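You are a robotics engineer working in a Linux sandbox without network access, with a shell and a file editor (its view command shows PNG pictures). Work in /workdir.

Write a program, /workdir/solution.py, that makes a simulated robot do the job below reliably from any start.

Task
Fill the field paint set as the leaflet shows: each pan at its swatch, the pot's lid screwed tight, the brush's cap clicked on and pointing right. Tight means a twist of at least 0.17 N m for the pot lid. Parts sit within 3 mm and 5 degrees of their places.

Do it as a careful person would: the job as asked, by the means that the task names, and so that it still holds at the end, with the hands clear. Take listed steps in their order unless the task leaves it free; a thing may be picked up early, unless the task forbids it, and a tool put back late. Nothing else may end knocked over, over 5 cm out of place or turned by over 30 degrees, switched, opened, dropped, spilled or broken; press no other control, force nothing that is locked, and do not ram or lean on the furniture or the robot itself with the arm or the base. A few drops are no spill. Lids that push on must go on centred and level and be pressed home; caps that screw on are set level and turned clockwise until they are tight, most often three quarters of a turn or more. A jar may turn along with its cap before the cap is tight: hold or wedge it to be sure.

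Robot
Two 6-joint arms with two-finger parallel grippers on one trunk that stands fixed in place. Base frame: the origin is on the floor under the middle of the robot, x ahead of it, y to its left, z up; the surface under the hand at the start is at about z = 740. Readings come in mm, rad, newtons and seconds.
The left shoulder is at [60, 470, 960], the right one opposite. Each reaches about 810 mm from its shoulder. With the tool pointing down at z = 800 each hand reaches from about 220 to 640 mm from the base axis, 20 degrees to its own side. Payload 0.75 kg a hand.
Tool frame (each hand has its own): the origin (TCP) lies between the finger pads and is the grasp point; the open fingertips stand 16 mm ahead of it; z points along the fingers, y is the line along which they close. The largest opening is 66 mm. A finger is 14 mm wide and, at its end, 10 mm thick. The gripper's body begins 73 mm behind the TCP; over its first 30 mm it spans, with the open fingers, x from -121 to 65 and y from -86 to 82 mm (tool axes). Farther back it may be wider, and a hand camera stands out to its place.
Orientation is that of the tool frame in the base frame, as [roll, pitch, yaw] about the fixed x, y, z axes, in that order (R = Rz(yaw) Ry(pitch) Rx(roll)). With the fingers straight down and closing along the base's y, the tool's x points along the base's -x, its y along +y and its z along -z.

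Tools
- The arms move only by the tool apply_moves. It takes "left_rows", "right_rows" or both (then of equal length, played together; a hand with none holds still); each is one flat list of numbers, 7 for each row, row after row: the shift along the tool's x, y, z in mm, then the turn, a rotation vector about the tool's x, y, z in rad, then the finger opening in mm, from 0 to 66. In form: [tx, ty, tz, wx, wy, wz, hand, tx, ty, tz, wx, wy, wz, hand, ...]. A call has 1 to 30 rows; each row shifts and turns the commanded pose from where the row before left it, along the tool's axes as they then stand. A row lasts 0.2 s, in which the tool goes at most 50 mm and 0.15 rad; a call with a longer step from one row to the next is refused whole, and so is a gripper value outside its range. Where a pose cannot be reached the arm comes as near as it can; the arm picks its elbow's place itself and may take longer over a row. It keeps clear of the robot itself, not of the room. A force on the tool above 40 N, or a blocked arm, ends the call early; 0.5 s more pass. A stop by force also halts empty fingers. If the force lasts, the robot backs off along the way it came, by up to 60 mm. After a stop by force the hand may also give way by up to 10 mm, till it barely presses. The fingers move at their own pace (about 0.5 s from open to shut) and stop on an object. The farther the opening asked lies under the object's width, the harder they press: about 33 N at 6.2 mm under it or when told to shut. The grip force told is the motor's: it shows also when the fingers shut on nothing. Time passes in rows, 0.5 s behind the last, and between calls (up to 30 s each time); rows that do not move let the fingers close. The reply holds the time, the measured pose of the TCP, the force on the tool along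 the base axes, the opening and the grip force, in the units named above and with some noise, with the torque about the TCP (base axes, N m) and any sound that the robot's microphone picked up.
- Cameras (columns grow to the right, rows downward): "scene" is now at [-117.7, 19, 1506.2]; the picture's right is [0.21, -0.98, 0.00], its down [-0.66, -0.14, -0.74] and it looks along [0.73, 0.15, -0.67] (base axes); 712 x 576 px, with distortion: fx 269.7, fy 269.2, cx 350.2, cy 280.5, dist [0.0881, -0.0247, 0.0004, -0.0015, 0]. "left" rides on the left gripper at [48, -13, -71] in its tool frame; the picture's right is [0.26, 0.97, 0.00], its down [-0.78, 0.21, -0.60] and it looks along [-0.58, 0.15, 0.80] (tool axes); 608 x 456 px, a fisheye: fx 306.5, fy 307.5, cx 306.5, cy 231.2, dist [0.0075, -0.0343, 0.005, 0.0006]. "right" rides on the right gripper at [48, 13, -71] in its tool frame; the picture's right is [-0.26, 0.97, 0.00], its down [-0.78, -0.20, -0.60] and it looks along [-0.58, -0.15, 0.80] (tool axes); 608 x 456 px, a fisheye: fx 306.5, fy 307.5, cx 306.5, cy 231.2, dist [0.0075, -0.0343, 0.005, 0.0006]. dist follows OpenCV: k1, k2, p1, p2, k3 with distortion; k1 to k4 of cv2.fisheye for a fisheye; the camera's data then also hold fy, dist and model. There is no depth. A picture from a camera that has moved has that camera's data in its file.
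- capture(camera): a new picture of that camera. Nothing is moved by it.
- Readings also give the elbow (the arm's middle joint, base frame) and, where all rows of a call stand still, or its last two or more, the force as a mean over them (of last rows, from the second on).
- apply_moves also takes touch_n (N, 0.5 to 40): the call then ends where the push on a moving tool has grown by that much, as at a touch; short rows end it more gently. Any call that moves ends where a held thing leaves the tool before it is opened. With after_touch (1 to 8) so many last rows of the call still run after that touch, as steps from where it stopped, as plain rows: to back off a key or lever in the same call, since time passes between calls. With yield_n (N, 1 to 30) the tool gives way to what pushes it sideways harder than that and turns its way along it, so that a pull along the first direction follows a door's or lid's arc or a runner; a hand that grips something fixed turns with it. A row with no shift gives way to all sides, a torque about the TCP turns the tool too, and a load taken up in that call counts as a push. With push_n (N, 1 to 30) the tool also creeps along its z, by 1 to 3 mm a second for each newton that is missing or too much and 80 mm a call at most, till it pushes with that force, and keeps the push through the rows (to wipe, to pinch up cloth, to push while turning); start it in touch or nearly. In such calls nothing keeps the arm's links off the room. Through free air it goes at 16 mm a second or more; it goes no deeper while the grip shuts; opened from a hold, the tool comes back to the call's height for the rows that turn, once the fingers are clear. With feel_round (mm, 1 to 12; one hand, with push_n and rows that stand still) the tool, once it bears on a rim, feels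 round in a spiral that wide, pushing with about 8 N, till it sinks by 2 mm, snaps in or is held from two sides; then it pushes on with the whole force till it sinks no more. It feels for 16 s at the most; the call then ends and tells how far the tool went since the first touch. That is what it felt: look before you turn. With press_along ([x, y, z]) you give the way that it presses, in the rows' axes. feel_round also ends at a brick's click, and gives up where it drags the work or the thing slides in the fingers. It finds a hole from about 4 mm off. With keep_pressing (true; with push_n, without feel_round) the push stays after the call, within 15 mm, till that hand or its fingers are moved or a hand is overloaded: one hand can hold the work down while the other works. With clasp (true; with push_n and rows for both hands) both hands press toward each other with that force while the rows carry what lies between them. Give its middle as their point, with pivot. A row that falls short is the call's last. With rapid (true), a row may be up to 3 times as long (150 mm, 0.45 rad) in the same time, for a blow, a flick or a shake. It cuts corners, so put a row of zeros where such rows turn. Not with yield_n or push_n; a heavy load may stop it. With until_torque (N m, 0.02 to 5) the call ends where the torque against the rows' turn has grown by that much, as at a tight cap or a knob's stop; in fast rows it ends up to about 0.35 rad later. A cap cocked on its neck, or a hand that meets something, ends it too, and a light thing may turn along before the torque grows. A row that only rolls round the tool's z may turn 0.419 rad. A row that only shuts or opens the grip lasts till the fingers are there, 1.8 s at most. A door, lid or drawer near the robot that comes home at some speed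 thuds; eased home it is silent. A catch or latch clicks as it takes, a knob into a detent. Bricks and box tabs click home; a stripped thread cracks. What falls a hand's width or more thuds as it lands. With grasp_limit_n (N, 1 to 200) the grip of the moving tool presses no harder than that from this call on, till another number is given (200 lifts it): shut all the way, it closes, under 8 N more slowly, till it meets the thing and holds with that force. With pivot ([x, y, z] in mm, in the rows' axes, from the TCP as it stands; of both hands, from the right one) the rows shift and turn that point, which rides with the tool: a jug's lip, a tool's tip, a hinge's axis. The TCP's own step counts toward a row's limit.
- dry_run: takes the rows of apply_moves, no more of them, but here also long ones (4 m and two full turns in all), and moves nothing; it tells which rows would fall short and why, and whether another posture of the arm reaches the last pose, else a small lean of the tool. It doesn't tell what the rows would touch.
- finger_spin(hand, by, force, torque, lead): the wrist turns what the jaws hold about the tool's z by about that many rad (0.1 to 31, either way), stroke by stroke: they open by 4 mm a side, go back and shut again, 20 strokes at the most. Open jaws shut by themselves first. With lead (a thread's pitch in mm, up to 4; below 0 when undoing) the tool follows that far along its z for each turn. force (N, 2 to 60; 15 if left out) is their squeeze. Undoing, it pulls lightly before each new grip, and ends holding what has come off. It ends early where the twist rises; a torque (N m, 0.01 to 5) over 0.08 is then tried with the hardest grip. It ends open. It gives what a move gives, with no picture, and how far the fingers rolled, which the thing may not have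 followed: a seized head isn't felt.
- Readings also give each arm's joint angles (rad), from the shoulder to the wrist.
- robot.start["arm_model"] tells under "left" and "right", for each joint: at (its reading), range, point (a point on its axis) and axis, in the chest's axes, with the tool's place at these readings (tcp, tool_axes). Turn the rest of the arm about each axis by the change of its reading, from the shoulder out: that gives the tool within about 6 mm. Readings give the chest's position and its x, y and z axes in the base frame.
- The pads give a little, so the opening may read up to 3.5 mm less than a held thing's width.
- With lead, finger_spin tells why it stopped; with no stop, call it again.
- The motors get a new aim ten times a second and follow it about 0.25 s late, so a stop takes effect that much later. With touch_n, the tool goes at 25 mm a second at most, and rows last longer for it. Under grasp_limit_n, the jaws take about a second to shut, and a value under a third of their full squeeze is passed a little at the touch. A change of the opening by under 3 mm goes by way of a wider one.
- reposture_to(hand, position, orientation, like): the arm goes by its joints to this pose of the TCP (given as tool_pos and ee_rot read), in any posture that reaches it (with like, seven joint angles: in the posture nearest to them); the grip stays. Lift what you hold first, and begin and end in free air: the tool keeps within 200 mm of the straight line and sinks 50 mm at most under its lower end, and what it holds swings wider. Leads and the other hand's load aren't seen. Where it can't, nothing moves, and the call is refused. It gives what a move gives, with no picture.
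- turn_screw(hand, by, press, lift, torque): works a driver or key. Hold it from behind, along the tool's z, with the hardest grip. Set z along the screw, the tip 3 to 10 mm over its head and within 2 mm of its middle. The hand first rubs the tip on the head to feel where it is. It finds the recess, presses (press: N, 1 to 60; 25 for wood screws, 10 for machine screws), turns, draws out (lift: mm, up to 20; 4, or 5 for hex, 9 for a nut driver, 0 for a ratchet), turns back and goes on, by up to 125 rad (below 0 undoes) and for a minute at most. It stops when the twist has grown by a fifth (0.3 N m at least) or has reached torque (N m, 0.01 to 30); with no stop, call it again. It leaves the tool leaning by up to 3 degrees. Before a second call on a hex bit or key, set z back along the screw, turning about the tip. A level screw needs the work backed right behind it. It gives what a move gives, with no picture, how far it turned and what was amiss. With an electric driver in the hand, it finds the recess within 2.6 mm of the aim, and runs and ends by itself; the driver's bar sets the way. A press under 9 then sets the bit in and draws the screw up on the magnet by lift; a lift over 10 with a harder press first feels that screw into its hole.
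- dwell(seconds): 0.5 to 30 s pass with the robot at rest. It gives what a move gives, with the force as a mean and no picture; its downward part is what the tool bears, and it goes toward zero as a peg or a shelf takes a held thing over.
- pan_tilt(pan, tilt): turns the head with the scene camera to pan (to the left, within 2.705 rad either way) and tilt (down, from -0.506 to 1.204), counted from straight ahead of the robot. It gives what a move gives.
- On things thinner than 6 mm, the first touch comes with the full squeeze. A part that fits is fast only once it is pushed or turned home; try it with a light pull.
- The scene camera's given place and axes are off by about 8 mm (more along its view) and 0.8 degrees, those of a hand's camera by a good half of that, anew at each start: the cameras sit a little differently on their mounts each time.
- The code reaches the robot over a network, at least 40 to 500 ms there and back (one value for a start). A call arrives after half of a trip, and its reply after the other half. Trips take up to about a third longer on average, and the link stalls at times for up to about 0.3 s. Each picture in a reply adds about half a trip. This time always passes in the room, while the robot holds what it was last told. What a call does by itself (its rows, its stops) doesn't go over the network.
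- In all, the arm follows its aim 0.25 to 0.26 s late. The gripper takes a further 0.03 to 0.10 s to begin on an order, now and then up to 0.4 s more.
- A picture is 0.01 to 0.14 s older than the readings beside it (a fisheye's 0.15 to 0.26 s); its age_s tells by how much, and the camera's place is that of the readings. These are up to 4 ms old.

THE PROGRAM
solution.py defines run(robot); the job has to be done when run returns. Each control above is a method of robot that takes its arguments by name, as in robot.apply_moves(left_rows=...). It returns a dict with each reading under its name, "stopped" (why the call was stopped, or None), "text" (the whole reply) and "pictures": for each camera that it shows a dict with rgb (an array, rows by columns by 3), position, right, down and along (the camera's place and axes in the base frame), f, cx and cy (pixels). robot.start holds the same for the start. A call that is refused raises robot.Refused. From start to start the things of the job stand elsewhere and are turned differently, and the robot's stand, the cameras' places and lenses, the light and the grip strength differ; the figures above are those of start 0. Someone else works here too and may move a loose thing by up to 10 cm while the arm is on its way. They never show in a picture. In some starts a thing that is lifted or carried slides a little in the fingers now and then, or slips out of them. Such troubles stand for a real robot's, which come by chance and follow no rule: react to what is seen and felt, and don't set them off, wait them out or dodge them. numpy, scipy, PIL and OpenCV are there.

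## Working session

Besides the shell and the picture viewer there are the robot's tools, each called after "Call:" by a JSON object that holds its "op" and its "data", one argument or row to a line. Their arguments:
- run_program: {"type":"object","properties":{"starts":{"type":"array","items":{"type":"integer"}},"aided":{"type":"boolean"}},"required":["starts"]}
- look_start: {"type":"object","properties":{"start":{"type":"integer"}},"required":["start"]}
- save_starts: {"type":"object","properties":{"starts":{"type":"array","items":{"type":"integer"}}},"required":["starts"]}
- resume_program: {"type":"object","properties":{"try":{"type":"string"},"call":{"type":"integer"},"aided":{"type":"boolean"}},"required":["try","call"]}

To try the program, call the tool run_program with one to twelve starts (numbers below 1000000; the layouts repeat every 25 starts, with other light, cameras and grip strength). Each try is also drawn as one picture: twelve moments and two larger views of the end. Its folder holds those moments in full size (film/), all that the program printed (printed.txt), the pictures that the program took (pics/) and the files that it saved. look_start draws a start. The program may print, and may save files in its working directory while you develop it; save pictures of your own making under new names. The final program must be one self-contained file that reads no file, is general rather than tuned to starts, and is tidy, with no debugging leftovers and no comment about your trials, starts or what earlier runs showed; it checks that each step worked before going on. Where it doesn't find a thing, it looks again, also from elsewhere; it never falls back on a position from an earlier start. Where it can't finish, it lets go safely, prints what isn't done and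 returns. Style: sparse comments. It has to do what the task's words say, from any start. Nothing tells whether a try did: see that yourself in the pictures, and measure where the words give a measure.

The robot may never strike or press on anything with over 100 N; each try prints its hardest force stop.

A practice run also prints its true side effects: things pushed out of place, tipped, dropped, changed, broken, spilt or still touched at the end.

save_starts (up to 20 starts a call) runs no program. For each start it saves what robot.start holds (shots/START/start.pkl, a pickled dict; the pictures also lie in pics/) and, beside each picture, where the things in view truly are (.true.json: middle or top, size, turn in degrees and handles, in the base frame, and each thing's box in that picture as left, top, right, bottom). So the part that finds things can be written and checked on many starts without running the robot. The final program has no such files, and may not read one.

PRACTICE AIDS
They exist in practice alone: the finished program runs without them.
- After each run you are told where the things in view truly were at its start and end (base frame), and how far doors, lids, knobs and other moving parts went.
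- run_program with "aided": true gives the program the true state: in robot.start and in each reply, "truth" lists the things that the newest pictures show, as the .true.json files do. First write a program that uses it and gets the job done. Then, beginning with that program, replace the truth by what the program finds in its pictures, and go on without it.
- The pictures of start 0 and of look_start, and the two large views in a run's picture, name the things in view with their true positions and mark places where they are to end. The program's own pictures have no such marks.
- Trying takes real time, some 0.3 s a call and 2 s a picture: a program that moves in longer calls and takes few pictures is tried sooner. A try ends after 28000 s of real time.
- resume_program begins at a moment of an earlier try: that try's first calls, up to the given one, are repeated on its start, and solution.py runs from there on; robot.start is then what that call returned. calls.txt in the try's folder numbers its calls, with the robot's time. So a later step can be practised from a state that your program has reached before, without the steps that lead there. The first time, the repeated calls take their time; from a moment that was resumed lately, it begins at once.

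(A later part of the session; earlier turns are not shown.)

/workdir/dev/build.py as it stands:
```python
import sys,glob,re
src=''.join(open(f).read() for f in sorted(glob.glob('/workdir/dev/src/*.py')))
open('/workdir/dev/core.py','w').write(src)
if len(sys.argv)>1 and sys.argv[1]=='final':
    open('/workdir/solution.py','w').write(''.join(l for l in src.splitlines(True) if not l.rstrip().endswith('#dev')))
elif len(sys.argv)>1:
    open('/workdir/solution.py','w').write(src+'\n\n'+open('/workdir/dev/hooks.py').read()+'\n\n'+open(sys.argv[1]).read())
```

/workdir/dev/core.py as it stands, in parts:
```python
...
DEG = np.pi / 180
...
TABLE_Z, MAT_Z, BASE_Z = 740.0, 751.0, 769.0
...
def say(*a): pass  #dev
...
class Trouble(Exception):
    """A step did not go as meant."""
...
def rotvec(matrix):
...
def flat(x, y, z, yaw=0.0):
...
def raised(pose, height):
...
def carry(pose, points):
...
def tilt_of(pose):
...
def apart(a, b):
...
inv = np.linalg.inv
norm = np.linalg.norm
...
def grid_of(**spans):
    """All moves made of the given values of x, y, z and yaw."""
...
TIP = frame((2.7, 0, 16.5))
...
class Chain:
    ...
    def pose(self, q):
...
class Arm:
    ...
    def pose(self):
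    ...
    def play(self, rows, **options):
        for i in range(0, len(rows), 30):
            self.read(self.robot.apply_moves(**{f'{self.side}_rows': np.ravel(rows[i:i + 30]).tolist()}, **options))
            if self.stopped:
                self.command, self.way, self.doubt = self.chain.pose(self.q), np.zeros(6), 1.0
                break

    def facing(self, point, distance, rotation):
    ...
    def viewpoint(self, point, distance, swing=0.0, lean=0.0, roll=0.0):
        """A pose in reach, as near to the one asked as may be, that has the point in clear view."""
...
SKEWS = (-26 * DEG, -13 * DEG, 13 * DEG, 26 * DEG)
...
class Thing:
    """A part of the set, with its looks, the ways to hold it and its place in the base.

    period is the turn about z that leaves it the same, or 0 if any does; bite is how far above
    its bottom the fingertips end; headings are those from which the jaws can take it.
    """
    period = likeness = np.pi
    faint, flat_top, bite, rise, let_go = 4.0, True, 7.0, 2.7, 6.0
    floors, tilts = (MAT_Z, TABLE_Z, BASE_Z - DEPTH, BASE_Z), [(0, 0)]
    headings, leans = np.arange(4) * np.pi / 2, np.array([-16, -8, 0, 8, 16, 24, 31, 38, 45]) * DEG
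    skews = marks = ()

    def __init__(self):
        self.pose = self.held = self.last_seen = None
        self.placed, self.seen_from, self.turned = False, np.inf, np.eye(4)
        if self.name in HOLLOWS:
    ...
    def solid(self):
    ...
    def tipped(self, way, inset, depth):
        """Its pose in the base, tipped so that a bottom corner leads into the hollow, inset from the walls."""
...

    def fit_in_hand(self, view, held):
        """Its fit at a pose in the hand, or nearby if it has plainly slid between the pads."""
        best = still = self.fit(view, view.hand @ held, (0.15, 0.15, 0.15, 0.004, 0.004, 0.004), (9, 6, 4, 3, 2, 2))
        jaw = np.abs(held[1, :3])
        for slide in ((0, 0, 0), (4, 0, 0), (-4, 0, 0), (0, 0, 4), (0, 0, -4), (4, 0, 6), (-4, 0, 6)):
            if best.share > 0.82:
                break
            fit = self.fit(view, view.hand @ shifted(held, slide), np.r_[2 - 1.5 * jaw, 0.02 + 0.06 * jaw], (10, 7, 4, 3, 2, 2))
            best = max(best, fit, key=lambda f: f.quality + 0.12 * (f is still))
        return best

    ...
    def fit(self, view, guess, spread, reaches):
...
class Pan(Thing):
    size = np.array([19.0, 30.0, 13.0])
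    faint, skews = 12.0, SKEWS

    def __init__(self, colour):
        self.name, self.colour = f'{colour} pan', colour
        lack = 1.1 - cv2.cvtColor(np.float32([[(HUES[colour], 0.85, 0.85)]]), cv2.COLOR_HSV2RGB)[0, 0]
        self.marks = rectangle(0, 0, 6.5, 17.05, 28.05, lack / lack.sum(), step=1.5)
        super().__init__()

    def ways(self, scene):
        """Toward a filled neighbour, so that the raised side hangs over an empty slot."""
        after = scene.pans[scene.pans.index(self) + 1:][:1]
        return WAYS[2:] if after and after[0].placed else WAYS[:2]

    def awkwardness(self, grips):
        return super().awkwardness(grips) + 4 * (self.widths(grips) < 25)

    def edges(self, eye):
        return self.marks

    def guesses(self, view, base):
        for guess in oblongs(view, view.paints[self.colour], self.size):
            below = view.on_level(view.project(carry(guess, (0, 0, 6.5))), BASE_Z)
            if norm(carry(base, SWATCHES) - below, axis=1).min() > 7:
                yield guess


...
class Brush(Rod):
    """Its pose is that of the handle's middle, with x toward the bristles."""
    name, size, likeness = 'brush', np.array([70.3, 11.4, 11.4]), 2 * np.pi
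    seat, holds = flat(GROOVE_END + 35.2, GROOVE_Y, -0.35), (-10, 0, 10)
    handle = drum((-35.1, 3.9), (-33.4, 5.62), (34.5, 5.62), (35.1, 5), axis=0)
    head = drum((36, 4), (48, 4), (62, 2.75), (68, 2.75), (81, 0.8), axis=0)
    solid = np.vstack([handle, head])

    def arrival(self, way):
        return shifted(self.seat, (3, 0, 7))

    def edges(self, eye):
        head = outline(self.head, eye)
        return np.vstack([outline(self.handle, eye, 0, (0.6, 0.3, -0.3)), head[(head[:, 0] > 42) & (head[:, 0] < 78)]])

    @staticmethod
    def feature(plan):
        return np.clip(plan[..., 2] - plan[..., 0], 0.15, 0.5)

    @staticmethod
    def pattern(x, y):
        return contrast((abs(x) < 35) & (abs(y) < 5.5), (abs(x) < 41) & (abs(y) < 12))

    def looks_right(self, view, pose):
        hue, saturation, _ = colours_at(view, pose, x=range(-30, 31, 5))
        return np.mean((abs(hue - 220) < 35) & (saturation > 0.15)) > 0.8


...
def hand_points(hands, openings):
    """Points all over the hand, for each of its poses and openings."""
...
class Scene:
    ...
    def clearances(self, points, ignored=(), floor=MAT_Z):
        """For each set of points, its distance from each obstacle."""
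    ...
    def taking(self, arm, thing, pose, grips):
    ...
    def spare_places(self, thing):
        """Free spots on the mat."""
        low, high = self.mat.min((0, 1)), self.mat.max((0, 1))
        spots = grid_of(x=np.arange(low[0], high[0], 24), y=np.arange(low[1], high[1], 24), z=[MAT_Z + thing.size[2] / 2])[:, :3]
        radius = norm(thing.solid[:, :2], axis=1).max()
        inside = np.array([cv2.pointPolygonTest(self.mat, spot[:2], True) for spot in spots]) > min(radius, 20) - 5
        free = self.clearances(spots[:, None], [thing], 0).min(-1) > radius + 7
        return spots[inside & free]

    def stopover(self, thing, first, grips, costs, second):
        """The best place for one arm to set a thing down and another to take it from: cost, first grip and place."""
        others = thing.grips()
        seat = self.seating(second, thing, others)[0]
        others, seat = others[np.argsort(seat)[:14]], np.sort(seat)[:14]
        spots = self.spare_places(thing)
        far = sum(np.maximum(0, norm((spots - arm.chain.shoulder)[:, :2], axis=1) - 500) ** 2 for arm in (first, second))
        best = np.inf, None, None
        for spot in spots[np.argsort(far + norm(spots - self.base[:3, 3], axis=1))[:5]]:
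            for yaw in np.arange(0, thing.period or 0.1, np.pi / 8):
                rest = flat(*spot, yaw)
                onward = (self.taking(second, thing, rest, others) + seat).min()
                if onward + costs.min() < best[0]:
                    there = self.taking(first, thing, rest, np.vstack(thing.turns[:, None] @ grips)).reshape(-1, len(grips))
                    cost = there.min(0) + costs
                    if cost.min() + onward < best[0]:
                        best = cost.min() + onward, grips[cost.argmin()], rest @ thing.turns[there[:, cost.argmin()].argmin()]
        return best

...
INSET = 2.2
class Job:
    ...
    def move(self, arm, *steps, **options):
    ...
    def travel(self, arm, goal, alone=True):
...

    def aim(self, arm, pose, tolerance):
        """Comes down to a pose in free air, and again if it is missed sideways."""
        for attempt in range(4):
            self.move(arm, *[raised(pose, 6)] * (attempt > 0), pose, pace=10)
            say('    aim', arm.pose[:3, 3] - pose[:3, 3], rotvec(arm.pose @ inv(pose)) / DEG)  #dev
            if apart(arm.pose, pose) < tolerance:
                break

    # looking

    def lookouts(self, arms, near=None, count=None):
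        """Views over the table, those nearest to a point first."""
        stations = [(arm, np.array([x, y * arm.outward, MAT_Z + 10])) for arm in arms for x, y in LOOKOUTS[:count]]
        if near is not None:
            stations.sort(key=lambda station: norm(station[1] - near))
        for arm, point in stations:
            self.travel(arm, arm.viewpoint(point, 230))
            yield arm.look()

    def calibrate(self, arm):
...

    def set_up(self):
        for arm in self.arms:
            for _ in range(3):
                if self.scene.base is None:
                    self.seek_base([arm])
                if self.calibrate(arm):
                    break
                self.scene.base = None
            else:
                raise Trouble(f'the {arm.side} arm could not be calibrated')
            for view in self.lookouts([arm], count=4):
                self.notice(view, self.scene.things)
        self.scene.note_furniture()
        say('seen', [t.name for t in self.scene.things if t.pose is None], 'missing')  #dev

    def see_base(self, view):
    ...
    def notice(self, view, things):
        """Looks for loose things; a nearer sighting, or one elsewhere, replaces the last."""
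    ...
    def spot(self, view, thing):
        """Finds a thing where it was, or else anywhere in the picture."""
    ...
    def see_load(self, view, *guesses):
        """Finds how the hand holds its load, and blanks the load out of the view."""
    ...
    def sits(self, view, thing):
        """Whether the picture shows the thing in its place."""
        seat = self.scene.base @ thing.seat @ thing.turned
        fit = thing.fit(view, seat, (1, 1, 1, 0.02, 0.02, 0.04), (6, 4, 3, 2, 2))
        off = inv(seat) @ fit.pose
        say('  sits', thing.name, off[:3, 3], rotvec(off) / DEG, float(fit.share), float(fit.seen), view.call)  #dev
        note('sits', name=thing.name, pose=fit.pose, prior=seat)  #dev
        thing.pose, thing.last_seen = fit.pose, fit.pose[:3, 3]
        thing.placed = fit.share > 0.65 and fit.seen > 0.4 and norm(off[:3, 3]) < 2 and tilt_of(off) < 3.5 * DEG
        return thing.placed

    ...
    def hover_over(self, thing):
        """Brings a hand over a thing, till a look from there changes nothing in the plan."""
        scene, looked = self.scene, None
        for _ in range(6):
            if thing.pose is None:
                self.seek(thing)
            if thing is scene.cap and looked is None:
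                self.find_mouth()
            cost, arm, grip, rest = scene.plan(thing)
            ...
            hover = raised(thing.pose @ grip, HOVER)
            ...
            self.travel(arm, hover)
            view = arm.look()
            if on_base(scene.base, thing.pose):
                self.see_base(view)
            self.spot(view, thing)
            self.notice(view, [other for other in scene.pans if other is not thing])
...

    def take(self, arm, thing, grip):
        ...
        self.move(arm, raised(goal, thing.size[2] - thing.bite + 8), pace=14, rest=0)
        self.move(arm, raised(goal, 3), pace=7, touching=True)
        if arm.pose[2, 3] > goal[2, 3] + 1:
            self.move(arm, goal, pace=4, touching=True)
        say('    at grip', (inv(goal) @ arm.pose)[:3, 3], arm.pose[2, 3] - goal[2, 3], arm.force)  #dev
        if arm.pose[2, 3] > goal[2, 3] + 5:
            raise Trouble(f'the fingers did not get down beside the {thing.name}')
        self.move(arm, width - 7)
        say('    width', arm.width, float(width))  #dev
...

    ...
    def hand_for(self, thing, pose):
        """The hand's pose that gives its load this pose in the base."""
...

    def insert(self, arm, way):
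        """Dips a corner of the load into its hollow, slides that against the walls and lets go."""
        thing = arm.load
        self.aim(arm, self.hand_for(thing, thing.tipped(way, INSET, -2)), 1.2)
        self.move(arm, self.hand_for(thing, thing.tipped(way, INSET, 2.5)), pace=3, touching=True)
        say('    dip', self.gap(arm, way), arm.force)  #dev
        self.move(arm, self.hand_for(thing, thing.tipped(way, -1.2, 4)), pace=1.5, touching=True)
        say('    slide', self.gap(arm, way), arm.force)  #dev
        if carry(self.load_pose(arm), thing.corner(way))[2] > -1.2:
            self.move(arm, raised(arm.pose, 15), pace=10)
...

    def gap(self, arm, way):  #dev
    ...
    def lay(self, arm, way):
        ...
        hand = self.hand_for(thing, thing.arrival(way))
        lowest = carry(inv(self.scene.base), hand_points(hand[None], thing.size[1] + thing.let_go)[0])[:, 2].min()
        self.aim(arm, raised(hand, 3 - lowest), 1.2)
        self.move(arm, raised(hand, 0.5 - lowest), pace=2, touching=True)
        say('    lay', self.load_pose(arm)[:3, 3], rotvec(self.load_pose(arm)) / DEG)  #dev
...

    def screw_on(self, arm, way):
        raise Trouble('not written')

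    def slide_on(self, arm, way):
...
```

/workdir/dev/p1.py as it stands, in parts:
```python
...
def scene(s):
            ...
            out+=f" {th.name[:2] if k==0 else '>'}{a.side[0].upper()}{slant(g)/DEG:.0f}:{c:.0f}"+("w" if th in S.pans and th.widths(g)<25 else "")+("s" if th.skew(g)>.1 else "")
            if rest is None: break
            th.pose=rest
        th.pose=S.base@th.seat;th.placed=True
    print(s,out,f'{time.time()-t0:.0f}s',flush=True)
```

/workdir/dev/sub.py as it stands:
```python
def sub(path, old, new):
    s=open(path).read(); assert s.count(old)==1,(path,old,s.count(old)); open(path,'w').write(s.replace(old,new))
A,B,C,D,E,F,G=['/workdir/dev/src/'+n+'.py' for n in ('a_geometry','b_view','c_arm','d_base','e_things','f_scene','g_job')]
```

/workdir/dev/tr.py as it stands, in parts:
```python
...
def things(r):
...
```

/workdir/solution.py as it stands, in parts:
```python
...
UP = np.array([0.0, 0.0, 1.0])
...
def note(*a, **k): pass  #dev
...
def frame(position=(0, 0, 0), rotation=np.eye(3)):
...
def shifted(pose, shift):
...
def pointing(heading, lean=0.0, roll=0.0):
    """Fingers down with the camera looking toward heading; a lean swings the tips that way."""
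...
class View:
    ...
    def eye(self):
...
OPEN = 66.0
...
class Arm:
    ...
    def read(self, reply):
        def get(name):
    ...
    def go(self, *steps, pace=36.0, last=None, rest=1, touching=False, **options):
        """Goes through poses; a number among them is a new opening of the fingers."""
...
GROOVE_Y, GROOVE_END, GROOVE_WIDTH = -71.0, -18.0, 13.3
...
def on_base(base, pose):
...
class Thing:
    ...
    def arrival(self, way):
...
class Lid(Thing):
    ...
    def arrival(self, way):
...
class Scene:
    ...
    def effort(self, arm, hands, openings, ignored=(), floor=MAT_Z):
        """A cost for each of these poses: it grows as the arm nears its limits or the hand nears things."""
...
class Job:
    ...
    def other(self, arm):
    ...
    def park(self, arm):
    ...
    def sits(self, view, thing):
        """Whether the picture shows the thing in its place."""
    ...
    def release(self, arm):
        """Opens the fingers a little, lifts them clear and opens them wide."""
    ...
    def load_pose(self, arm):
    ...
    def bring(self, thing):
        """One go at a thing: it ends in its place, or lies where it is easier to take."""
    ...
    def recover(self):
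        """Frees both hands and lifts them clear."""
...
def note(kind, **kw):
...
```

```bash
cd /workdir/dev; cat > ed1.py <<'EOF'
from sub import *
# --- arm: pressing
sub(C, '''            if self.stopped:
                self.command, self.way, self.doubt = self.chain.pose(self.q), np.zeros(6), 1.0
                break
''', '''            if self.stopped or 'push_n' in options:
                self.command, self.way, self.doubt = self.chain.pose(self.q), np.zeros(6), 1.0
            if self.stopped:
                break

    def roll(self, angle, step, rest=1, **options):
        """Turns the hand about the fingers' axis, clockwise as seen from behind it."""
        count = int(abs(angle) / step) + 1
        self.command = self.command @ inv(TIP) @ flat(0, 0, 0, angle) @ TIP
        self.play([[0, 0, 0, 0, 0, angle / count, self.opening]] * count + [[0.0] * 6 + [self.opening]] * rest, **options)

    def roll_left(self, way):
        """How far the wrist can still roll clockwise (1) or back (-1)."""
        return self.chain.range[5, 1] - 0.2 - way * self.q[5] * np.sign(self.chain.axes[5] @ self.chain.end[:3, 2])
''')
# --- job
sub(G, '''    def aim(self, arm, pose, tolerance):
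        """Comes down to a pose in free air, and again if it is missed sideways."""
        for attempt in range(4):
            self.move(arm, *[raised(pose, 6)] * (attempt > 0), pose, pace=10)
            say('    aim', arm.pose[:3, 3] - pose[:3, 3], rotvec(arm.pose @ inv(pose)) / DEG)  #dev
            if apart(arm.pose, pose) < tolerance:
                break

    # looking

''', '''    def aim(self, arm, pose, sideways, upward=3.0):
        """Comes down to a pose, and again if it is missed by more than is allowed."""
        for attempt in range(5):
            self.move(arm, *[raised(pose, 6)] * (attempt > 0), pose, pace=8)
            miss = (arm.pose[:3, 3] - pose[:3, 3]) / (1 + 0.1 * attempt)
            say('    aim', arm.pose[:3, 3] - pose[:3, 3], rotvec(arm.pose @ inv(pose)) / DEG)  #dev
            if norm(miss[:2]) < sideways and abs(miss[2]) < upward:
                break

    # looking

    def look(self, arm):
        view = arm.look()
        if arm.load:
            self.see_load(view)
        return view

''')
sub(G, '''            self.travel(arm, arm.viewpoint(point, 230))
            yield arm.look()
''', '''            self.travel(arm, arm.viewpoint(point, 230))
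            yield self.look(arm)
''')
sub(G, '''    def set_up(self):
        for arm in self.arms:''', '''    def set_up(self):
        views = []
        for arm in self.arms:''')
sub(G, '''            for view in self.lookouts([arm], count=4):
                self.notice(view, self.scene.things)
''', '''            views += self.lookouts([arm], count=4)
        for view in views:
            self.notice(view.arm.view(view.picture, view.q, view.width), self.scene.things)
''')
sub(G, '''        thing.placed = fit.share > 0.65 and fit.seen > 0.4 and norm(off[:3, 3]) < 2 and tilt_of(off) < 3.5 * DEG
''', '''        thing.placed = fit.share > thing.clarity and fit.seen > 0.4 and thing.fits_in(off)
''')
sub(G, '''        self.move(arm, raised(goal, 3), pace=7, touching=True)
        if arm.pose[2, 3] > goal[2, 3] + 1:
            self.move(arm, goal, pace=4, touching=True)
        say('    at grip', (inv(goal) @ arm.pose)[:3, 3], arm.pose[2, 3] - goal[2, 3], arm.force)  #dev
        if arm.pose[2, 3] > goal[2, 3] + 5:
            raise Trouble(f'the fingers did not get down beside the {thing.name}')
''', '''        self.move(arm, goal, pace=6, touching=True)
        if arm.pose[2, 3] < goal[2, 3] + 5 and (apart(arm.pose, goal) > 2 or abs(arm.pose[2, 3] - goal[2, 3]) > 1.3):
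            self.move(arm, raised(goal, 6), pace=8, rest=0)
            self.aim(arm, goal, 2, 1.3)
        say('    at grip', (inv(goal) @ arm.pose)[:3, 3], arm.pose[2, 3] - goal[2, 3], arm.force)  #dev
        if arm.pose[2, 3] > goal[2, 3] + 3:
            raise Trouble(f'the fingers did not get down beside the {thing.name}')
''')
sub(G, '''            view = arm.look()
            self.see_load(view)
            looked = self.see_base(view)
''', '''            looked = self.see_base(self.look(arm))
''')
sub(G, '''        self.aim(arm, self.hand_for(thing, thing.tipped(way, INSET, -2)), 1.2)
        self.move(arm, self.hand_for(thing, thing.tipped(way, INSET, 2.5)), pace=3, touching=True)
        say('    dip', self.gap(arm, way), arm.force)  #dev
        self.move(arm, self.hand_for(thing, thing.tipped(way, -1.2, 4)), pace=1.5, touching=True)
        say('    slide', self.gap(arm, way), arm.force)  #dev
''', '''        self.aim(arm, self.hand_for(thing, thing.tipped(way, INSET, -2)), 1.5)
        for inset, depth, pace in ((INSET, 3.5, 3), (-1.2, 5.5, 1.5)):
            hand = self.hand_for(thing, thing.tipped(way, inset, depth))
            self.move(arm, raised(hand, max(0, 1.5 - self.headroom(hand, arm.width))), pace=pace, touching=True)
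            say('    dip', self.gap(arm, way), arm.force, self.headroom(arm.pose, arm.width))  #dev
''')
sub(G, '''    def insert(self, arm, way):''', '''    def headroom(self, hand, opening):
        """How far the hand's lowest point is above the base's top."""
        return carry(inv(self.scene.base), hand_points(hand[None], opening)[0])[:, 2].min()

    def insert(self, arm, way):''')
sub(G, '''        lowest = carry(inv(self.scene.base), hand_points(hand[None], thing.size[1] + thing.let_go)[0])[:, 2].min()
        self.aim(arm, raised(hand, 3 - lowest), 1.2)
''', '''        lowest = self.headroom(hand, arm.width)
        self.aim(arm, raised(hand, 3 - lowest), 1.2)
''')
sub(G, '''        if rest is None:
            raise Trouble(f'there is no room to set the {thing.name} down')
''', '''        if rest is None:
            rest = thing.pose
''')
sub(G, '''    def screw_on(self, arm, way):
        raise Trouble('not written')
''', '''    def screw_on(self, arm, way):
        raise Trouble('not written')
''')
# --- things
sub(E, "faint, flat_top, bite, rise, let_go = 4.0, True, 7.0, 2.7, 6.0", "faint, clarity, flat_top, bite, rise, let_go = 4.0, 0.7, True, 8.5, 3.3, 6.0")
sub(E, "    faint, skews = 12.0, SKEWS\n", "    faint, clarity, skews = 12.0, 0.87, SKEWS\n")
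sub(E, '''    def fit_in_hand(self, view, held):''', '''    def fits_in(self, off):
        """Whether a pose, counted from its place, is near enough."""
        return norm(off[:3, 3]) < 2 and tilt_of(off) < 3.5 * DEG

    def fit_in_hand(self, view, held):''')
sub(E, "-0.35), (-10, 0, 10)", "-0.35), (0, 8, 16)")
sub(F, '''        """Free spots on the mat."""
        low, high = self.mat.min((0, 1)), self.mat.max((0, 1))
        spots = grid_of(x=np.arange(low[0], high[0], 24), y=np.arange(low[1], high[1], 24), z=[MAT_Z + thing.size[2] / 2])[:, :3]
        radius = norm(thing.solid[:, :2], axis=1).max()
        inside = np.array([cv2.pointPolygonTest(self.mat, spot[:2], True) for spot in spots]) > min(radius, 20) - 5
        free = self.clearances(spots[:, None], [thing], 0).min(-1) > radius + 7
        return spots[inside & free]
''', '''        """Free spots on the mat."""
        low, high = self.mat.min((0, 1)), self.mat.max((0, 1))
        spots = grid_of(x=np.arange(low[0], high[0], 24), y=np.arange(low[1], high[1], 24), z=[MAT_Z + thing.size[2] / 2])[:, :3]
        radius = norm(thing.solid[:, :2], axis=1).max()
        inside = np.array([cv2.pointPolygonTest(self.mat, spot[:2], True) for spot in spots]) > min(radius, 20) - 5
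        free = self.clearances(spots[:, None], [thing], 0).min(-1) > min(radius, 48) + 7
        return spots[inside & free]
''')
sub(F, '''                onward = (self.taking(second, thing, rest, others) + seat).min()
''', '''                if self.clearances(carry(rest, thing.hull)[None], [thing], 0).min() < 6:
                    continue
                onward = (self.taking(second, thing, rest, others) + seat).min()
''')
EOF
python3 ed1.py && python3 build.py; export OMP_NUM_THREADS=1 OPENBLAS_NUM_THREADS=1; (timeout 500 python3 p1.py 0 > /tmp/p0.txt 2>&1 &) ; timeout 500 python3 p1.py 1 > /tmp/p1.txt 2>&1; sleep 15; cat /tmp/p0.txt /tmp/p1.txt | sort -n | sed 's/ ye.* er/ er/'
```

```text
0  erR38:17 miL8:3 poR0:2 liR0:3 brL0:4 caL0:15 >L0:7 53s
1  erR8:3 miL0:3 poR0:3 liR0:3 brL0:4 caL0:23 >L16:15 37s
2  erR8:3 miL0:3 poR8:3 liR0:3 brL16:5 caL0:19 >R24:10 19s
3  erR8:3 miL0:3 poR0:3 liR0:3 brL8:4 caL8:24 >R16:13 29s
4  erL31:23s >R16:4 miL0:19 >L31:12 poR0:3 liR0:3 brL24:10 caL0:13 >L8:5 51s
5  erR0:3 miL0:3 poR0:3 liR0:3 brL0:4 caL0:16 >L8:9 31s
6  erR8:3 miL0:3 poR0:3 liR0:3 brL0:4 caL0:21 >L16:14 38s
7  erR8:4 miL8:3 poR0:2 liR0:3 brL0:4 caL0:21 >L16:13 32s
8  erR8:3 miL0:3 poR8:3 liR0:3 brL8:4 caL0:17 >R24:8 37s
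9  erR8:3 miL16:4 poR0:2 liR0:3 brL16:5 caL0:16 >R16:6 31s
10  erR8:3 miL0:3 poR0:3 liR0:3 brL8:4 caL16:26 >R16:12 52s
11  erR8:3 miL8:3 poR0:2 liR0:3 brL0:4 caL0:23 >L16:15 49s
12  erR8:3 miL45:30s >L16:5 poR8:3 liR0:3 brL8:4 caL0:17 >R24:8 48s
13  erR8:3 miL0:3 poR0:3 liR0:3 brL8:4 caL0:16 >R16:7 39s
14  erR8:3 miL0:3 poR0:3 liR0:3 brL0:4 caL0:20 >L16:13 45s
15  erR8:3 miL0:3 poR0:3 liR0:3 brL8:4 caL24:26 >R16:8 28s
16  erR8:3 miL0:3 poR0:3 liR0:3 brL0:4 caL0:22 >L16:15 34s
17  erR8:3 miL8:4 poR0:3 liR0:3 brL8:4 caL0:27 >L16:20 43s
18  erR24:5 miL0:3 poR0:3 liR0:3 brL0:4 caL0:22 >L16:15 39s
19  erR31:25s >R8:3 miL0:3 poR0:3 liR0:3 brL8:5 caL0:17 >R24:8 49s
21  erR16:7 miL8:4 poR0:3 liR0:3 brL16:5 caL0:18 >R24:8 37s
23  erR8:3 miL0:3 poR8:3 liR0:3 brL8:4 caL0:22 >R31:13 32s
```

```bash
cd /workdir/dev; cat > x7.py <<'EOF'
def tru(arm,*names):
    T=arm.reply.get('truth') or [];T=T['things'] if isinstance(T,dict) else T
    return ' | '.join(f"{t['name'].split()[-1]} {t['centre']} y{t['yaw']:.0f} t{t['tilt']}" for t in T if any(n in t['name'] for n in names))
def tail(arm):
    return [l for l in arm.text.split('\n') if not any(l.startswith(k) for k in ('left_','right_','time_s','chest','head'))][:4]

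def screw_on(self, arm, way):
    lid=arm.load
    def st(tag): say('   ',tag,self.load_pose(arm)[:3,3]-lid.seat[:3,3],'q5 %.2f w %.1f'%(arm.q[5],arm.width),arm.force,arm.moment,tru(arm,'pot'),arm.stopped or '')
    self.aim(arm,self.hand_for(lid,raised(lid.seat,12)),1.0);st('aimed')
    self.move(arm,self.hand_for(lid,raised(lid.seat,2)),pace=2,touching=True);st('down')
    self.look(arm)
    arm.roll(0,1,rest=3,push_n=8);st('press');say(tail(arm))
    force=10
    for stroke in range(3):
        while arm.roll_left(1)>0.3:
            arm.roll(min(0.9,arm.roll_left(1)),0.15,push_n=force,until_torque=0.12 if force<20 else 0.25);st('roll %d'%force)
            if arm.stopped:
                say(tail(arm))
                if force>20: break
                force=28
        if arm.stopped and force>20: break
        if stroke: force=28
        self.look(arm)
        w=arm.opening;arm.go(55);arm.roll(-arm.roll_left(-1),0.3);st('back');arm.go(w);st('shut')
    self.release(arm)

def slide_on(self, arm, way):
    cap=arm.load;scene=self.scene
    def st(tag): say('   ',tag,self.load_pose(arm)[:3,3]-cap.seat[:3,3],arm.force,tru(arm,'brush','base'),arm.stopped or '')
    entry=shifted(cap.seat,(54,0,0))
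    self.aim(arm,self.hand_for(cap,raised(entry,8)),1.2);st('aimed')
    self.move(arm,self.hand_for(cap,raised(entry,-0.5)),pace=3,touching=True);st('in groove');self.look(arm)
    self.move(arm,self.hand_for(cap,cap.arrival(way)),pace=3,touching=True);st('slid');self.look(arm)
    self.release(arm);say('    released',tru(arm,'brush','base'))
    self.see_base(arm.look())
    self.park(arm)
    pusher=min(self.arms,key=lambda a:norm(a.chain.shoulder-carry(scene.base,(130,GROOVE_Y,0))));holder=self.other(pusher)
    holds=np.array([scene.base@frame((-85,-69,0),pointing(h,l*DEG)) for h in np.arange(-3,4)*0.4 for l in (10,20,30)])
    hold=holds[scene.effort(holder,frame(UP*12)@holds,0).argmin()]
    holder.opening=6;self.travel(holder,raised(hold,30));self.move(holder,raised(hold,4),pace=6)
    holder.roll(0,1,rest=7,push_n=18,keep_pressing=True,press_along=(-UP@holder.pose[:3,:3]).tolist());say('    hold',carry(inv(scene.base),holder.pose[:3,3]),holder.force,tru(holder,'base'),tail(holder))
    def at(u,z=-2): return scene.base@frame((u,GROOVE_Y,z),pointing(np.pi,18*DEG))
    pusher.opening=OPEN;self.travel(pusher,at(145,35),alone=False);self.see_base(pusher.look())
    pusher.opening=0;self.aim(pusher,at(145),1.2,1.5)
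    for u in (125,115,110,106,102,98,94,90):
        pusher.go(at(u),pace=3,touching=True)
        say('    push',u,carry(inv(scene.base),pusher.pose[:3,3]),pusher.force,pusher.reply.get('left_ft_force' if holder.side=='left' else 'right_ft_force'),tru(pusher,'brush','base'),pusher.stopped or '',tail(pusher))
        if pusher.stopped or 'click' in pusher.text: break
    pusher.go(at(125),at(125,35),pace=10);pusher.go(OPEN);self.move(holder,raised(holder.pose,30),pace=10)
    v=pusher.look();self.see_base(v);self.sits(v,cap);cap.placed=True
    self.park(holder);self.park(pusher);self.travel(arm,arm.viewpoint(carry(scene.base,(50,GROOVE_Y,0)),150))
Job.screw_on=screw_on;Job.slide_on=slide_on
@logged
def run(robot):
    job=Job(robot);job.set_up()
    note('state',things={t.name:t.pose for t in job.scene.things},base=job.scene.base)
    for t in job.scene.things[11:]:
        say('==',t.name)
        for k in range(3):
            try: job.bring(t)
            except Trouble as e: say('  TROUBLE',e);job.recover()
            say('==',t.name,t.placed,tru(job.arms[0],t.name),tru(job.arms[1],t.name))
            if t.placed or on_base(job.scene.base,t.pose if t.pose is not None else np.eye(4)): t.placed=True;break
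    for a in job.arms: job.park(a)
EOF
python3 build.py x7.py; python3 -c "import ast;ast.parse(open('/workdir/solution.py').read())"
```

```text
(no output)
```

Call:
{"op": "run_program", "data": {
  "starts": [3,8,4],
  "aided": true
}}

```text
start 3: the program ran to its end; ended at 461 s after 182 calls; force stops 0; side effects: none; picture: runs/016_start3/film.png
truly, at the start (base frame, mm): paint set base middle [384.0, -23.0, 760.0], turned -92.0 degrees; yellow full pan middle [579.0, 32.0, 757.0], turned -21.0 degrees; orange full pan middle [508.0, -126.0, 757.0], turned 1.0 degrees; red full pan middle [577.0, 94.0, 757.0], turned 132.0 degrees; pink full pan middle [550.0, -160.0, 757.0], turned -24.0 degrees; purple full pan middle [515.0, -51.0, 757.0], turned -167.0 degrees; blue full pan middle [576.0, -109.0, 757.0], turned -106.0 degrees; teal full pan middle [495.0, 115.0, 757.0], turned 179.0 degrees; green full pan middle [578.0, -57.0, 757.0], turned -88.0 degrees; brown full pan middle [531.0, 12.0, 757.0], turned 119.0 degrees; mixing plate middle [484.0, 262.0, 756.0], turned 34.0 degrees; grey eraser middle [538.0, -306.0, 758.0], turned -22.0 degrees; water pot middle [317.0, -202.0, 771.0], turned -8.0 degrees; pocket brush middle [379.0, 137.0, 765.0], turned -92.0 degrees; pot lid middle [385.0, -192.0, 757.0], turned -2.0 degrees; brush cap middle [375.0, 202.0, 765.0], turned -92.0 degrees
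truly, at the end (base frame, mm): paint set base middle [385.0, -22.0, 760.0], turned -92.0 degrees; yellow full pan middle [580.0, 32.0, 757.0], turned -21.0 degrees; orange full pan middle [508.0, -126.0, 757.0], turned 1.0 degrees; red full pan middle [577.0, 94.0, 757.0], turned 132.0 degrees; pink full pan middle [550.0, -160.0, 757.0], turned -24.0 degrees; purple full pan middle [515.0, -51.0, 757.0], turned -167.0 degrees; blue full pan middle [576.0, -109.0, 757.0], turned -106.0 degrees; teal full pan middle [495.0, 115.0, 757.0], turned 179.0 degrees; green full pan middle [578.0, -57.0, 757.0], turned -88.0 degrees; brown full pan middle [531.0, 12.0, 757.0], turned 119.0 degrees; mixing plate middle [484.0, 263.0, 756.0], turned 34.0 degrees; grey eraser middle [538.0, -306.0, 758.0], turned -22.0 degrees; water pot middle [354.0, -97.0, 784.0], turned -41.0 degrees; pocket brush middle [313.0, -62.0, 770.0], turned 178.0 degrees; pot lid middle [354.0, -97.0, 800.0], turned 150.0 degrees; brush cap middle [437.0, 163.0, 757.0], turned -132.0 degrees

start 8: the program ran to its end; ended at 537 s after 215 calls; force stops 0; side effects: none; picture: runs/016_start8/film.png
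truly, at the start (base frame, mm): paint set base middle [340.0, -60.0, 760.0], turned -90.0 degrees; yellow full pan middle [535.0, -34.0, 757.0], turned -81.0 degrees; orange full pan middle [470.0, -112.0, 757.0], turned -81.0 degrees; red full pan middle [564.0, 18.0, 757.0], turned 141.0 degrees; pink full pan middle [501.0, -156.0, 757.0], turned -65.0 degrees; purple full pan middle [456.0, -53.0, 757.0], turned -25.0 degrees; blue full pan middle [535.0, -219.0, 757.0], turned 91.0 degrees; teal full pan middle [457.0, 51.0, 757.0], turned -41.0 degrees; green full pan middle [551.0, -80.0, 757.0], turned -34.0 degrees; brown full pan middle [470.0, -8.0, 757.0], turned -86.0 degrees; mixing plate middle [434.0, 242.0, 753.0], turned -170.0 degrees; grey eraser middle [369.0, -349.0, 755.0], turned 45.0 degrees; water pot middle [282.0, -253.0, 771.0], turned -8.0 degrees; pocket brush middle [328.0, 99.0, 765.0], turned -90.0 degrees; pot lid middle [441.0, -278.0, 757.0], turned 2.0 degrees; brush cap middle [322.0, 164.0, 765.0], turned -90.0 degrees
truly, at the end (base frame, mm): paint set base middle [341.0, -59.0, 760.0], turned -90.0 degrees; yellow full pan middle [535.0, -34.0, 757.0], turned -81.0 degrees; orange full pan middle [470.0, -112.0, 757.0], turned -81.0 degrees; red full pan middle [564.0, 18.0, 757.0], turned 140.0 degrees; pink full pan middle [501.0, -156.0, 757.0], turned -65.0 degrees; purple full pan middle [456.0, -53.0, 757.0], turned -25.0 degrees; blue full pan middle [535.0, -219.0, 757.0], turned 91.0 degrees; teal full pan middle [457.0, 51.0, 757.0], turned -41.0 degrees; green full pan middle [551.0, -80.0, 757.0], turned -34.0 degrees; brown full pan middle [470.0, -8.0, 757.0], turned -86.0 degrees; mixing plate middle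 [434.0, 242.0, 753.0], turned -170.0 degrees; grey eraser middle [369.0, -349.0, 755.0], turned 45.0 degrees; water pot middle [313.0, -135.0, 784.0], turned -28.0 degrees; pocket brush middle [270.0, -102.0, 770.0], turned -180.0 degrees; pot lid middle [313.0, -135.0, 800.0], turned 151.0 degrees; brush cap middle [322.0, 164.0, 765.0], turned -90.0 degrees

start 4: the program ran to its end; ended at 603 s after 238 calls; force stops 1, the hardest at 40 N; side effects: none; picture: runs/016_start4/film.png
truly, at the start (base frame, mm): paint set base middle [349.0, -88.0, 760.0], turned 94.0 degrees; yellow full pan middle [573.0, -9.0, 757.0], turned -79.0 degrees; orange full pan middle [511.0, -89.0, 757.0], turned -79.0 degrees; red full pan middle [556.0, 91.0, 757.0], turned 83.0 degrees; pink full pan middle [517.0, -213.0, 757.0], turned -70.0 degrees; purple full pan middle [509.0, -37.0, 757.0], turned -102.0 degrees; blue full pan middle [533.0, -144.0, 757.0], turned -72.0 degrees; teal full pan middle [459.0, 98.0, 757.0], turned 79.0 degrees; green full pan middle [575.0, -61.0, 757.0], turned -84.0 degrees; brown full pan middle [508.0, 14.0, 757.0], turned -84.0 degrees; mixing plate middle [417.0, 259.0, 755.0], turned 145.0 degrees; grey eraser middle [575.0, 45.0, 758.0], turned -163.0 degrees; water pot middle [350.0, -279.0, 771.0], turned -38.0 degrees; pocket brush middle [362.0, 117.0, 765.0], turned -88.0 degrees; pot lid middle [451.0, -240.0, 757.0], turned -88.0 degrees; brush cap middle [354.0, 182.0, 765.0], turned -88.0 degrees
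truly, at the end (base frame, mm): paint set base middle [349.0, -86.0, 760.0], turned 94.0 degrees; yellow full pan middle [573.0, -10.0, 757.0], turned -79.0 degrees; orange full pan middle [511.0, -90.0, 757.0], turned -79.0 degrees; red full pan middle [556.0, 91.0, 757.0], turned 83.0 degrees; pink full pan middle [517.0, -213.0, 757.0], turned -70.0 degrees; purple full pan middle [509.0, -38.0, 757.0], turned -102.0 degrees; blue full pan middle [533.0, -144.0, 757.0], turned -72.0 degrees; teal full pan middle [459.0, 98.0, 757.0], turned 79.0 degrees; green full pan middle [575.0, -61.0, 757.0], turned -84.0 degrees; brown full pan middle [508.0, 14.0, 757.0], turned -84.0 degrees; mixing plate middle [417.0, 259.0, 755.0], turned 145.0 degrees; grey eraser middle [575.0, 45.0, 758.0], turned -163.0 degrees; water pot middle [392.0, -245.0, 771.0], turned 83.0 degrees; pocket brush middle [417.0, -35.0, 770.0], turned 4.0 degrees; pot lid middle [392.0, -245.0, 791.0], turned -64.0 degrees; brush cap middle [304.0, 60.0, 757.0], turned 47.0 degrees
```

```bash
cd /workdir/runs; awk '/== lid$/,0' 016_start3/log.txt | cut -c1-260
```

```text
 58  217s == lid
 58  219s   plan lid right 2.77 lean 0.00 skew 0.00 None
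 60  223s     spot lid [ 380.86 -192.14  756.3 ] -2.77 0.07 1.00 1.00
 60  226s   plan lid right 0.84 lean 0.00 skew 0.00 None
 62  229s     at grip [ 0.76 -0.14 -0.47] 0.47 [-0.8 -0.7  0.8]
 63  230s     width 42.40 44.50
 65  235s     held [-0.29 -0.08 -0.35] [ 0.03 -0.22  0.  ] 0.89 0.71 65
 67  240s     held [-0.05  0.05 -0.13] [ 0.01 -0.12  0.  ] 0.75 0.71 67
 67  241s     base [381.3 -23.4 769.1] -92.93 0.21 0.95 284
 68  243s     aim [0.34 0.92 1.49] [ 0.05 -0.26 -0.28]
 68  243s     aimed [-0.92  0.3  13.5 ] q5 0.16 w 42.4 [-2.2 -3.7  0.6] [-0.11  0.06 -0.03] pot [353.0, -98.0, 784.0] y-9 t0 | lid [353.0, -97.0, 813.0] y-6 t0 
 69  246s     down [-1.13  0.99  5.13] q5 0.15 w 42.4 [-0.7 -0.2  6.9] [-0.06  0.03 -0.01] pot [354.0, -97.0, 784.0] y-10 t0 | lid [354.0, -97.0, 805.0] y-5 t0 
 70  248s     held [ 0.03 -0.02 -0.08] [ 0.04 -0.11  0.  ] 0.84 0.71 70
 71  251s     press [-1.2   1.07  5.02] q5 0.15 w 42.4 [-0.88 -0.82  8.65] [-0.15  0.12 -0.04] pot [354.0, -97.0, 784.0] y-10 t0 | lid [354.0, -97.0, 805.0] y-5 t0 
 71  251s ["right joints allow a turn about the tool's z of: [2.793, -3.142]"]
 72  255s     roll 10 [-0.58  1.63  4.52] q5 1.04 w 42.4 [-0.8 -0.7 11.8] [-0.27  0.09  0.03] pot [354.0, -97.0, 784.0] y-11 t1 | lid [354.0, -97.0, 804.0] y-56 t1 
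 73  259s     roll 10 [0.13 1.1  3.73] q5 1.94 w 42.4 [-1.9 -2.1 14.1] [-0.33  0.26  0.02] pot [354.0, -97.0, 784.0] y-12 t0 | lid [354.0, -97.0, 804.0] y-108 t0 
 74  262s     roll 10 [-0.02  0.2   3.42] q5 2.84 w 42.4 [-2.7 -3.3 12.4] [-0.13  0.15  0.01] pot [354.0, -97.0, 784.0] y-13 t0 | lid [354.0, -97.0, 803.0] y-160 t0 
 75  264s     held [-0.04  0.04 -0.1 ] [ 0.03 -0.15  0.01] 0.82 0.71 75
 77  268s     back [ 1.65 -0.89 -4.86] q5 -2.85 w 55.4 [0.3 1.6 1.5] [-0.08  0.04  0.  ] pot [354.0, -97.0, 784.0] y-13 t0 | lid [354.0, -97.0, 804.0] y-160 t0 
 78  269s     shut [ 1.76 -0.96 -5.07] q5 -2.86 w 42.9 [-0.04  0.13  2.2 ] [-0.07  0.09 -0.02] pot [354.0, -98.0, 784.0] y-13 t0 | lid [354.0, -98.0, 804.0] y-159 t0 
 79  273s     roll 10 [-0.93 -1.16 -5.5 ] q5 -1.96 w 42.9 [-3.7 -3.   7.4] [-0.02 -0.07  0.02] pot [354.0, -97.0, 784.0] y-22 t1 | lid [354.0, -97.0, 803.0] y149 t1 
 80  276s     roll 10 [-2.74 -0.5  -6.04] q5 -1.05 w 42.9 [-2.3 -1.5 11.1] [-0.12  0.08  0.  ] pot [354.0, -97.0, 784.0] y-24 t1 | lid [354.0, -97.0, 803.0] y98 t1 
 81  280s     roll 10 [-2.52  1.62 -6.54] q5 -0.16 w 42.9 [-2.9 -2.4 11.6] [-0.1   0.    0.07] pot [354.0, -97.0, 784.0] y-25 t0 | lid [354.0, -97.0, 802.0] y46 t0 
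 82  283s     roll 10 [-1.11  3.09 -7.04] q5 0.73 w 42.9 [-2.3 -2.5 11.7] [-0.14  0.03  0.06] pot [354.0, -97.0, 784.0] y-27 t0 | lid [354.0, -97.0, 802.0] y-5 t0 
 83  286s     roll 10 [ 0.84  2.35 -7.73] q5 1.64 w 42.9 [-2.9 -2.9 14.8] [-0.1   0.08  0.01] pot [354.0, -97.0, 784.0] y-28 t0 | lid [354.0, -97.0, 801.0] y-57 t0 
 84  289s     roll 10 [ 1.3   0.48 -7.8 ] q5 2.53 w 42.9 [-3.5 -3.7 12. ] [-0.22  0.18  0.06] pot [354.0, -97.0, 784.0] y-29 t0 | lid [354.0, -97.0, 801.0] y-108 t0 
 85  293s     roll 10 [ 1.15 -0.28 -7.99] q5 2.86 w 42.9 [-1.8 -3.  12.1] [-0.16  0.1   0.06] pot [354.0, -97.0, 784.0] y-29 t0 | lid [354.0, -96.0, 801.0] y-127 t0 
 86  295s     held [ 1.27 -0.02 -8.56] [ 0.62 -3.11 -0.14] 0.90 0.65 86
 88  299s     back [ 1.42  0.01 -5.77] q5 -2.84 w 54.7 [-0.9 -0.1  0.7] [ 0.04  0.06 -0.03] pot [354.0, -97.0, 784.0] y-30 t0 | lid [354.0, -97.0, 801.0] y-127 t0 
 89  300s     shut [ 1.44  0.03 -5.88] q5 -2.85 w 42.9 [-1.27 -1.04  1.41] [ 0.01 -0.02 -0.07] pot [354.0, -98.0, 784.0] y-30 t1 | lid [354.0, -99.0, 801.0] y-128 t1 
 90  303s     roll 28 [-2.32  2.47 -8.7 ] q5 -1.96 w 42.9 [-11.7 -11.2  29.4] [-0.34  0.04  0.09] pot [355.0, -96.0, 784.0] y-37 t2 | lid [356.0, -96.0, 801.0] y-178 t2 
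 91  307s STOPPED apply_moves stopped in row 6 (right hand): the torque grew by the amount asked; the commanded pose is now the measured one
 91  307s     roll 28 [-2.72  2.38 -9.24] q5 -1.39 w 42.6 [-2.2 -2.7  5. ] [ 0.08 -0.16 -0.04] pot [355.0, -96.0, 785.0] y-41 t2 | lid [356.0, -95.0, 801.0] y150 t2 stopped in row 6 (right hand): the torque grew by the amount asked; the commanded pose is now t
 91  307s ["right joints allow a turn about the tool's z of: [4.363, -1.571]", 'stopped in row 6 (right hand): the torque grew by the amount asked; the commanded pose is now the measured one']
 95  314s     base [381.96 -22.01 769.25] -93.06 0.24 0.96 430
 95  314s   sits lid [-0.06  0.8   0.22] [ 0.81 -0.3  -0.46] 0.70 1.00 95
 95  314s == lid False lid [385.0, -192.0, 757.0] y-2 t0 lid [354.0, -97.0, 800.0] y150 t0
 95  314s == brush
 95  314s   plan brush left 4.38 lean 8.00 skew 0.00 None
 98  323s     spot brush [355.8  137.09 764.26] -2.91 0.13 0.89 1.00
 98  324s   plan brush left 2.15 lean 8.00 skew 0.00 None
100  327s     at grip [-0.54  0.02 -0.16] 0.24 [0.9 0.1 2.2]
101  328s     width 10.80 11.40
103  332s     held [ 0.78 -0.27 -2.05] [-0.21  1.01  0.05] 0.89 0.61 103
105  339s     held [-0.02  0.06  0.03] [ 0.04 -0.1   0.16] 0.76 0.61 105
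105  339s     base [382.64 -22.68 769.52] -92.87 0.18 0.95 233
106  341s     aim [ 0.21  0.66 -1.29] [ 0.12 -0.08  0.11]
107  342s     lay [ 20.07 -70.43   5.84] [0.17 0.01 0.06]
111  346s     base [382.73 -22.65 769.78] -92.96 0.08 0.93 256
111  347s   sits brush [-2.44 -0.88  2.58] [ 0.08 -1.77  0.49] 0.43 1.00 111
111  347s == brush False brush [313.0, -62.0, 770.0] y178 t90 | cap [376.0, 202.0, 765.0] y-92 t90 brush [379.0, 137.0, 765.0] y-92 t90 | cap [376.0, 202.0, 765.0] y-92 t90
111  347s == cap
113  352s     spot cap [374.27 200.91 765.73] -3.03 0.04 0.88 1.00
113  352s mouth 0.559581
113  358s   plan cap left 23.09 lean 0.00 skew 0.00 [434.34 160.72]
115  364s     spot cap [375.65 201.13 764.77] -3.05 0.08 0.93 1.00
115  371s   plan cap left 21.07 lean 0.00 skew 0.00 [434.34 160.72]
117  376s     at grip [ 0.02  0.68 -1.05] 1.05 [-0.7  0.3  1.6]
118  377s     width 10.90 11.40
120  382s     held [ 0.04 -0.04 -0.07] [-0.01 -0.03 -0.1 ] 0.88 0.61 120
120  382s   set down cap [434.34 160.72 756.7 ] 45.00
127  393s     spot cap [434.2  160.17 758.8 ] 44.56 0.48 0.93 1.00
127  393s == cap False cap [435.0, 161.0, 757.0] y-45 t90 cap [376.0, 202.0, 765.0] y-92 t90
129  398s     spot cap [432.22 159.06 759.06] 44.69 0.41 0.96 1.00
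129  398s mouth 0.45379496
129  401s   plan cap left 15.04 lean 16.00 skew 0.00 None
131  409s     spot cap [433.29 160.17 762.61] 44.83 0.05 0.87 1.00
131  412s   plan cap left 12.27 lean 16.00 skew 0.00 None
133  417s     at grip [ 0.73  1.17 -0.46] 0.64 [ 0.9 -1.1  0.9]
134  418s     width 7.20 11.40
135  420s STOPPED apply_moves stopped in row 3 (left hand): the held thing left the tool; the commanded pose is now the measured one
135  420s   TROUBLE the left arm was stopped: stopped in row 3 (left hand): the held thing left the tool; the commanded pose is now the measured one
137  422s == cap False cap [437.0, 158.0, 757.0] y-45 t90 cap [376.0, 202.0, 765.0] y-92 t90
137  422s   seek cap
139  427s     base [382.67 -22.96 768.24] -92.92 0.11 0.99 201
141  433s     spot cap [442.11 161.9  754.66] 43.62 5.20 0.86 1.00
141  433s mouth 1.0043765
141  436s   plan cap left 14.65 lean 16.00 skew 0.00 None
143  440s     spot cap [437.22 157.74 762.87] -135.21 0.06 0.78 1.00
143  441s   seek cap
145  446s     base [382.77 -23.12 768.38] -92.94 0.14 0.99 186
147  452s     spot cap [442.28 162.12 754.24] 43.73 4.74 0.87 1.00
147  452s mouth 1.0130737
147  455s   plan cap left 14.65 lean 16.00 skew 0.00 None
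149  460s     spot cap [437.33 157.77 762.88] -135.31 0.07 0.79 1.00
149  460s   seek cap
151  465s     base [382.86 -23.17 768.28] -92.90 0.11 0.99 174
153  471s     spot cap [441.71 161.2  754.43] 43.71 3.79 0.87 1.00
153  471s mouth 1.0333984
153  474s   plan cap left 14.73 lean 16.00 skew 0.00 None
155  480s     spot cap [437.56 157.67 762.74] -135.32 0.05 0.78 1.00
155  481s   seek cap
157  486s     base [383.14 -23.13 768.31] -92.86 0.11 0.99 172
159  493s     spot cap [441.42 161.15 754.76] 43.76 3.63 0.89 1.00
159  493s mouth 1.0106589
159  496s   plan cap left 14.78 lean 16.00 skew 0.00 None
161  501s     spot cap [437.33 157.52 762.82] -135.31 0.06 0.79 1.00
161  502s   seek cap
163  507s     base [382.87 -22.96 768.27] -92.90 0.10 0.98 170
165  515s     spot cap [445.67 165.65 755.69] 44.93 0.05 0.68 1.00
165  516s mouth 0.4516533
165  519s   plan cap left 15.44 lean 16.00 skew 0.00 None
167  525s     spot cap [436.03 157.95 762.04] 44.90 0.03 0.86 1.00
167  528s   plan cap left 12.60 lean 16.00 skew 0.00 None
171  534s     aim [ 0.9  -0.32  0.74] [-0.23 -0.32  0.2 ]
171  534s     at grip [ 0.6   0.86 -0.6 ] 0.74 [ 0.8 -0.1  0.5]
172  535s     width 9.90 11.40
174  541s     held [-1.53 -0.71  1.95] [ 0.39  5.4  -1.39] 0.89 0.40 174
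174  545s   set down cap [434.34 160.72 756.7 ] 135.00
181  563s     spot cap [435.64 161.3  758.16] 137.86 0.32 0.98 1.00
181  563s == cap False cap [437.0, 163.0, 757.0] y-132 t90 cap [376.0, 202.0, 765.0] y-92 t90
182  566s end
```

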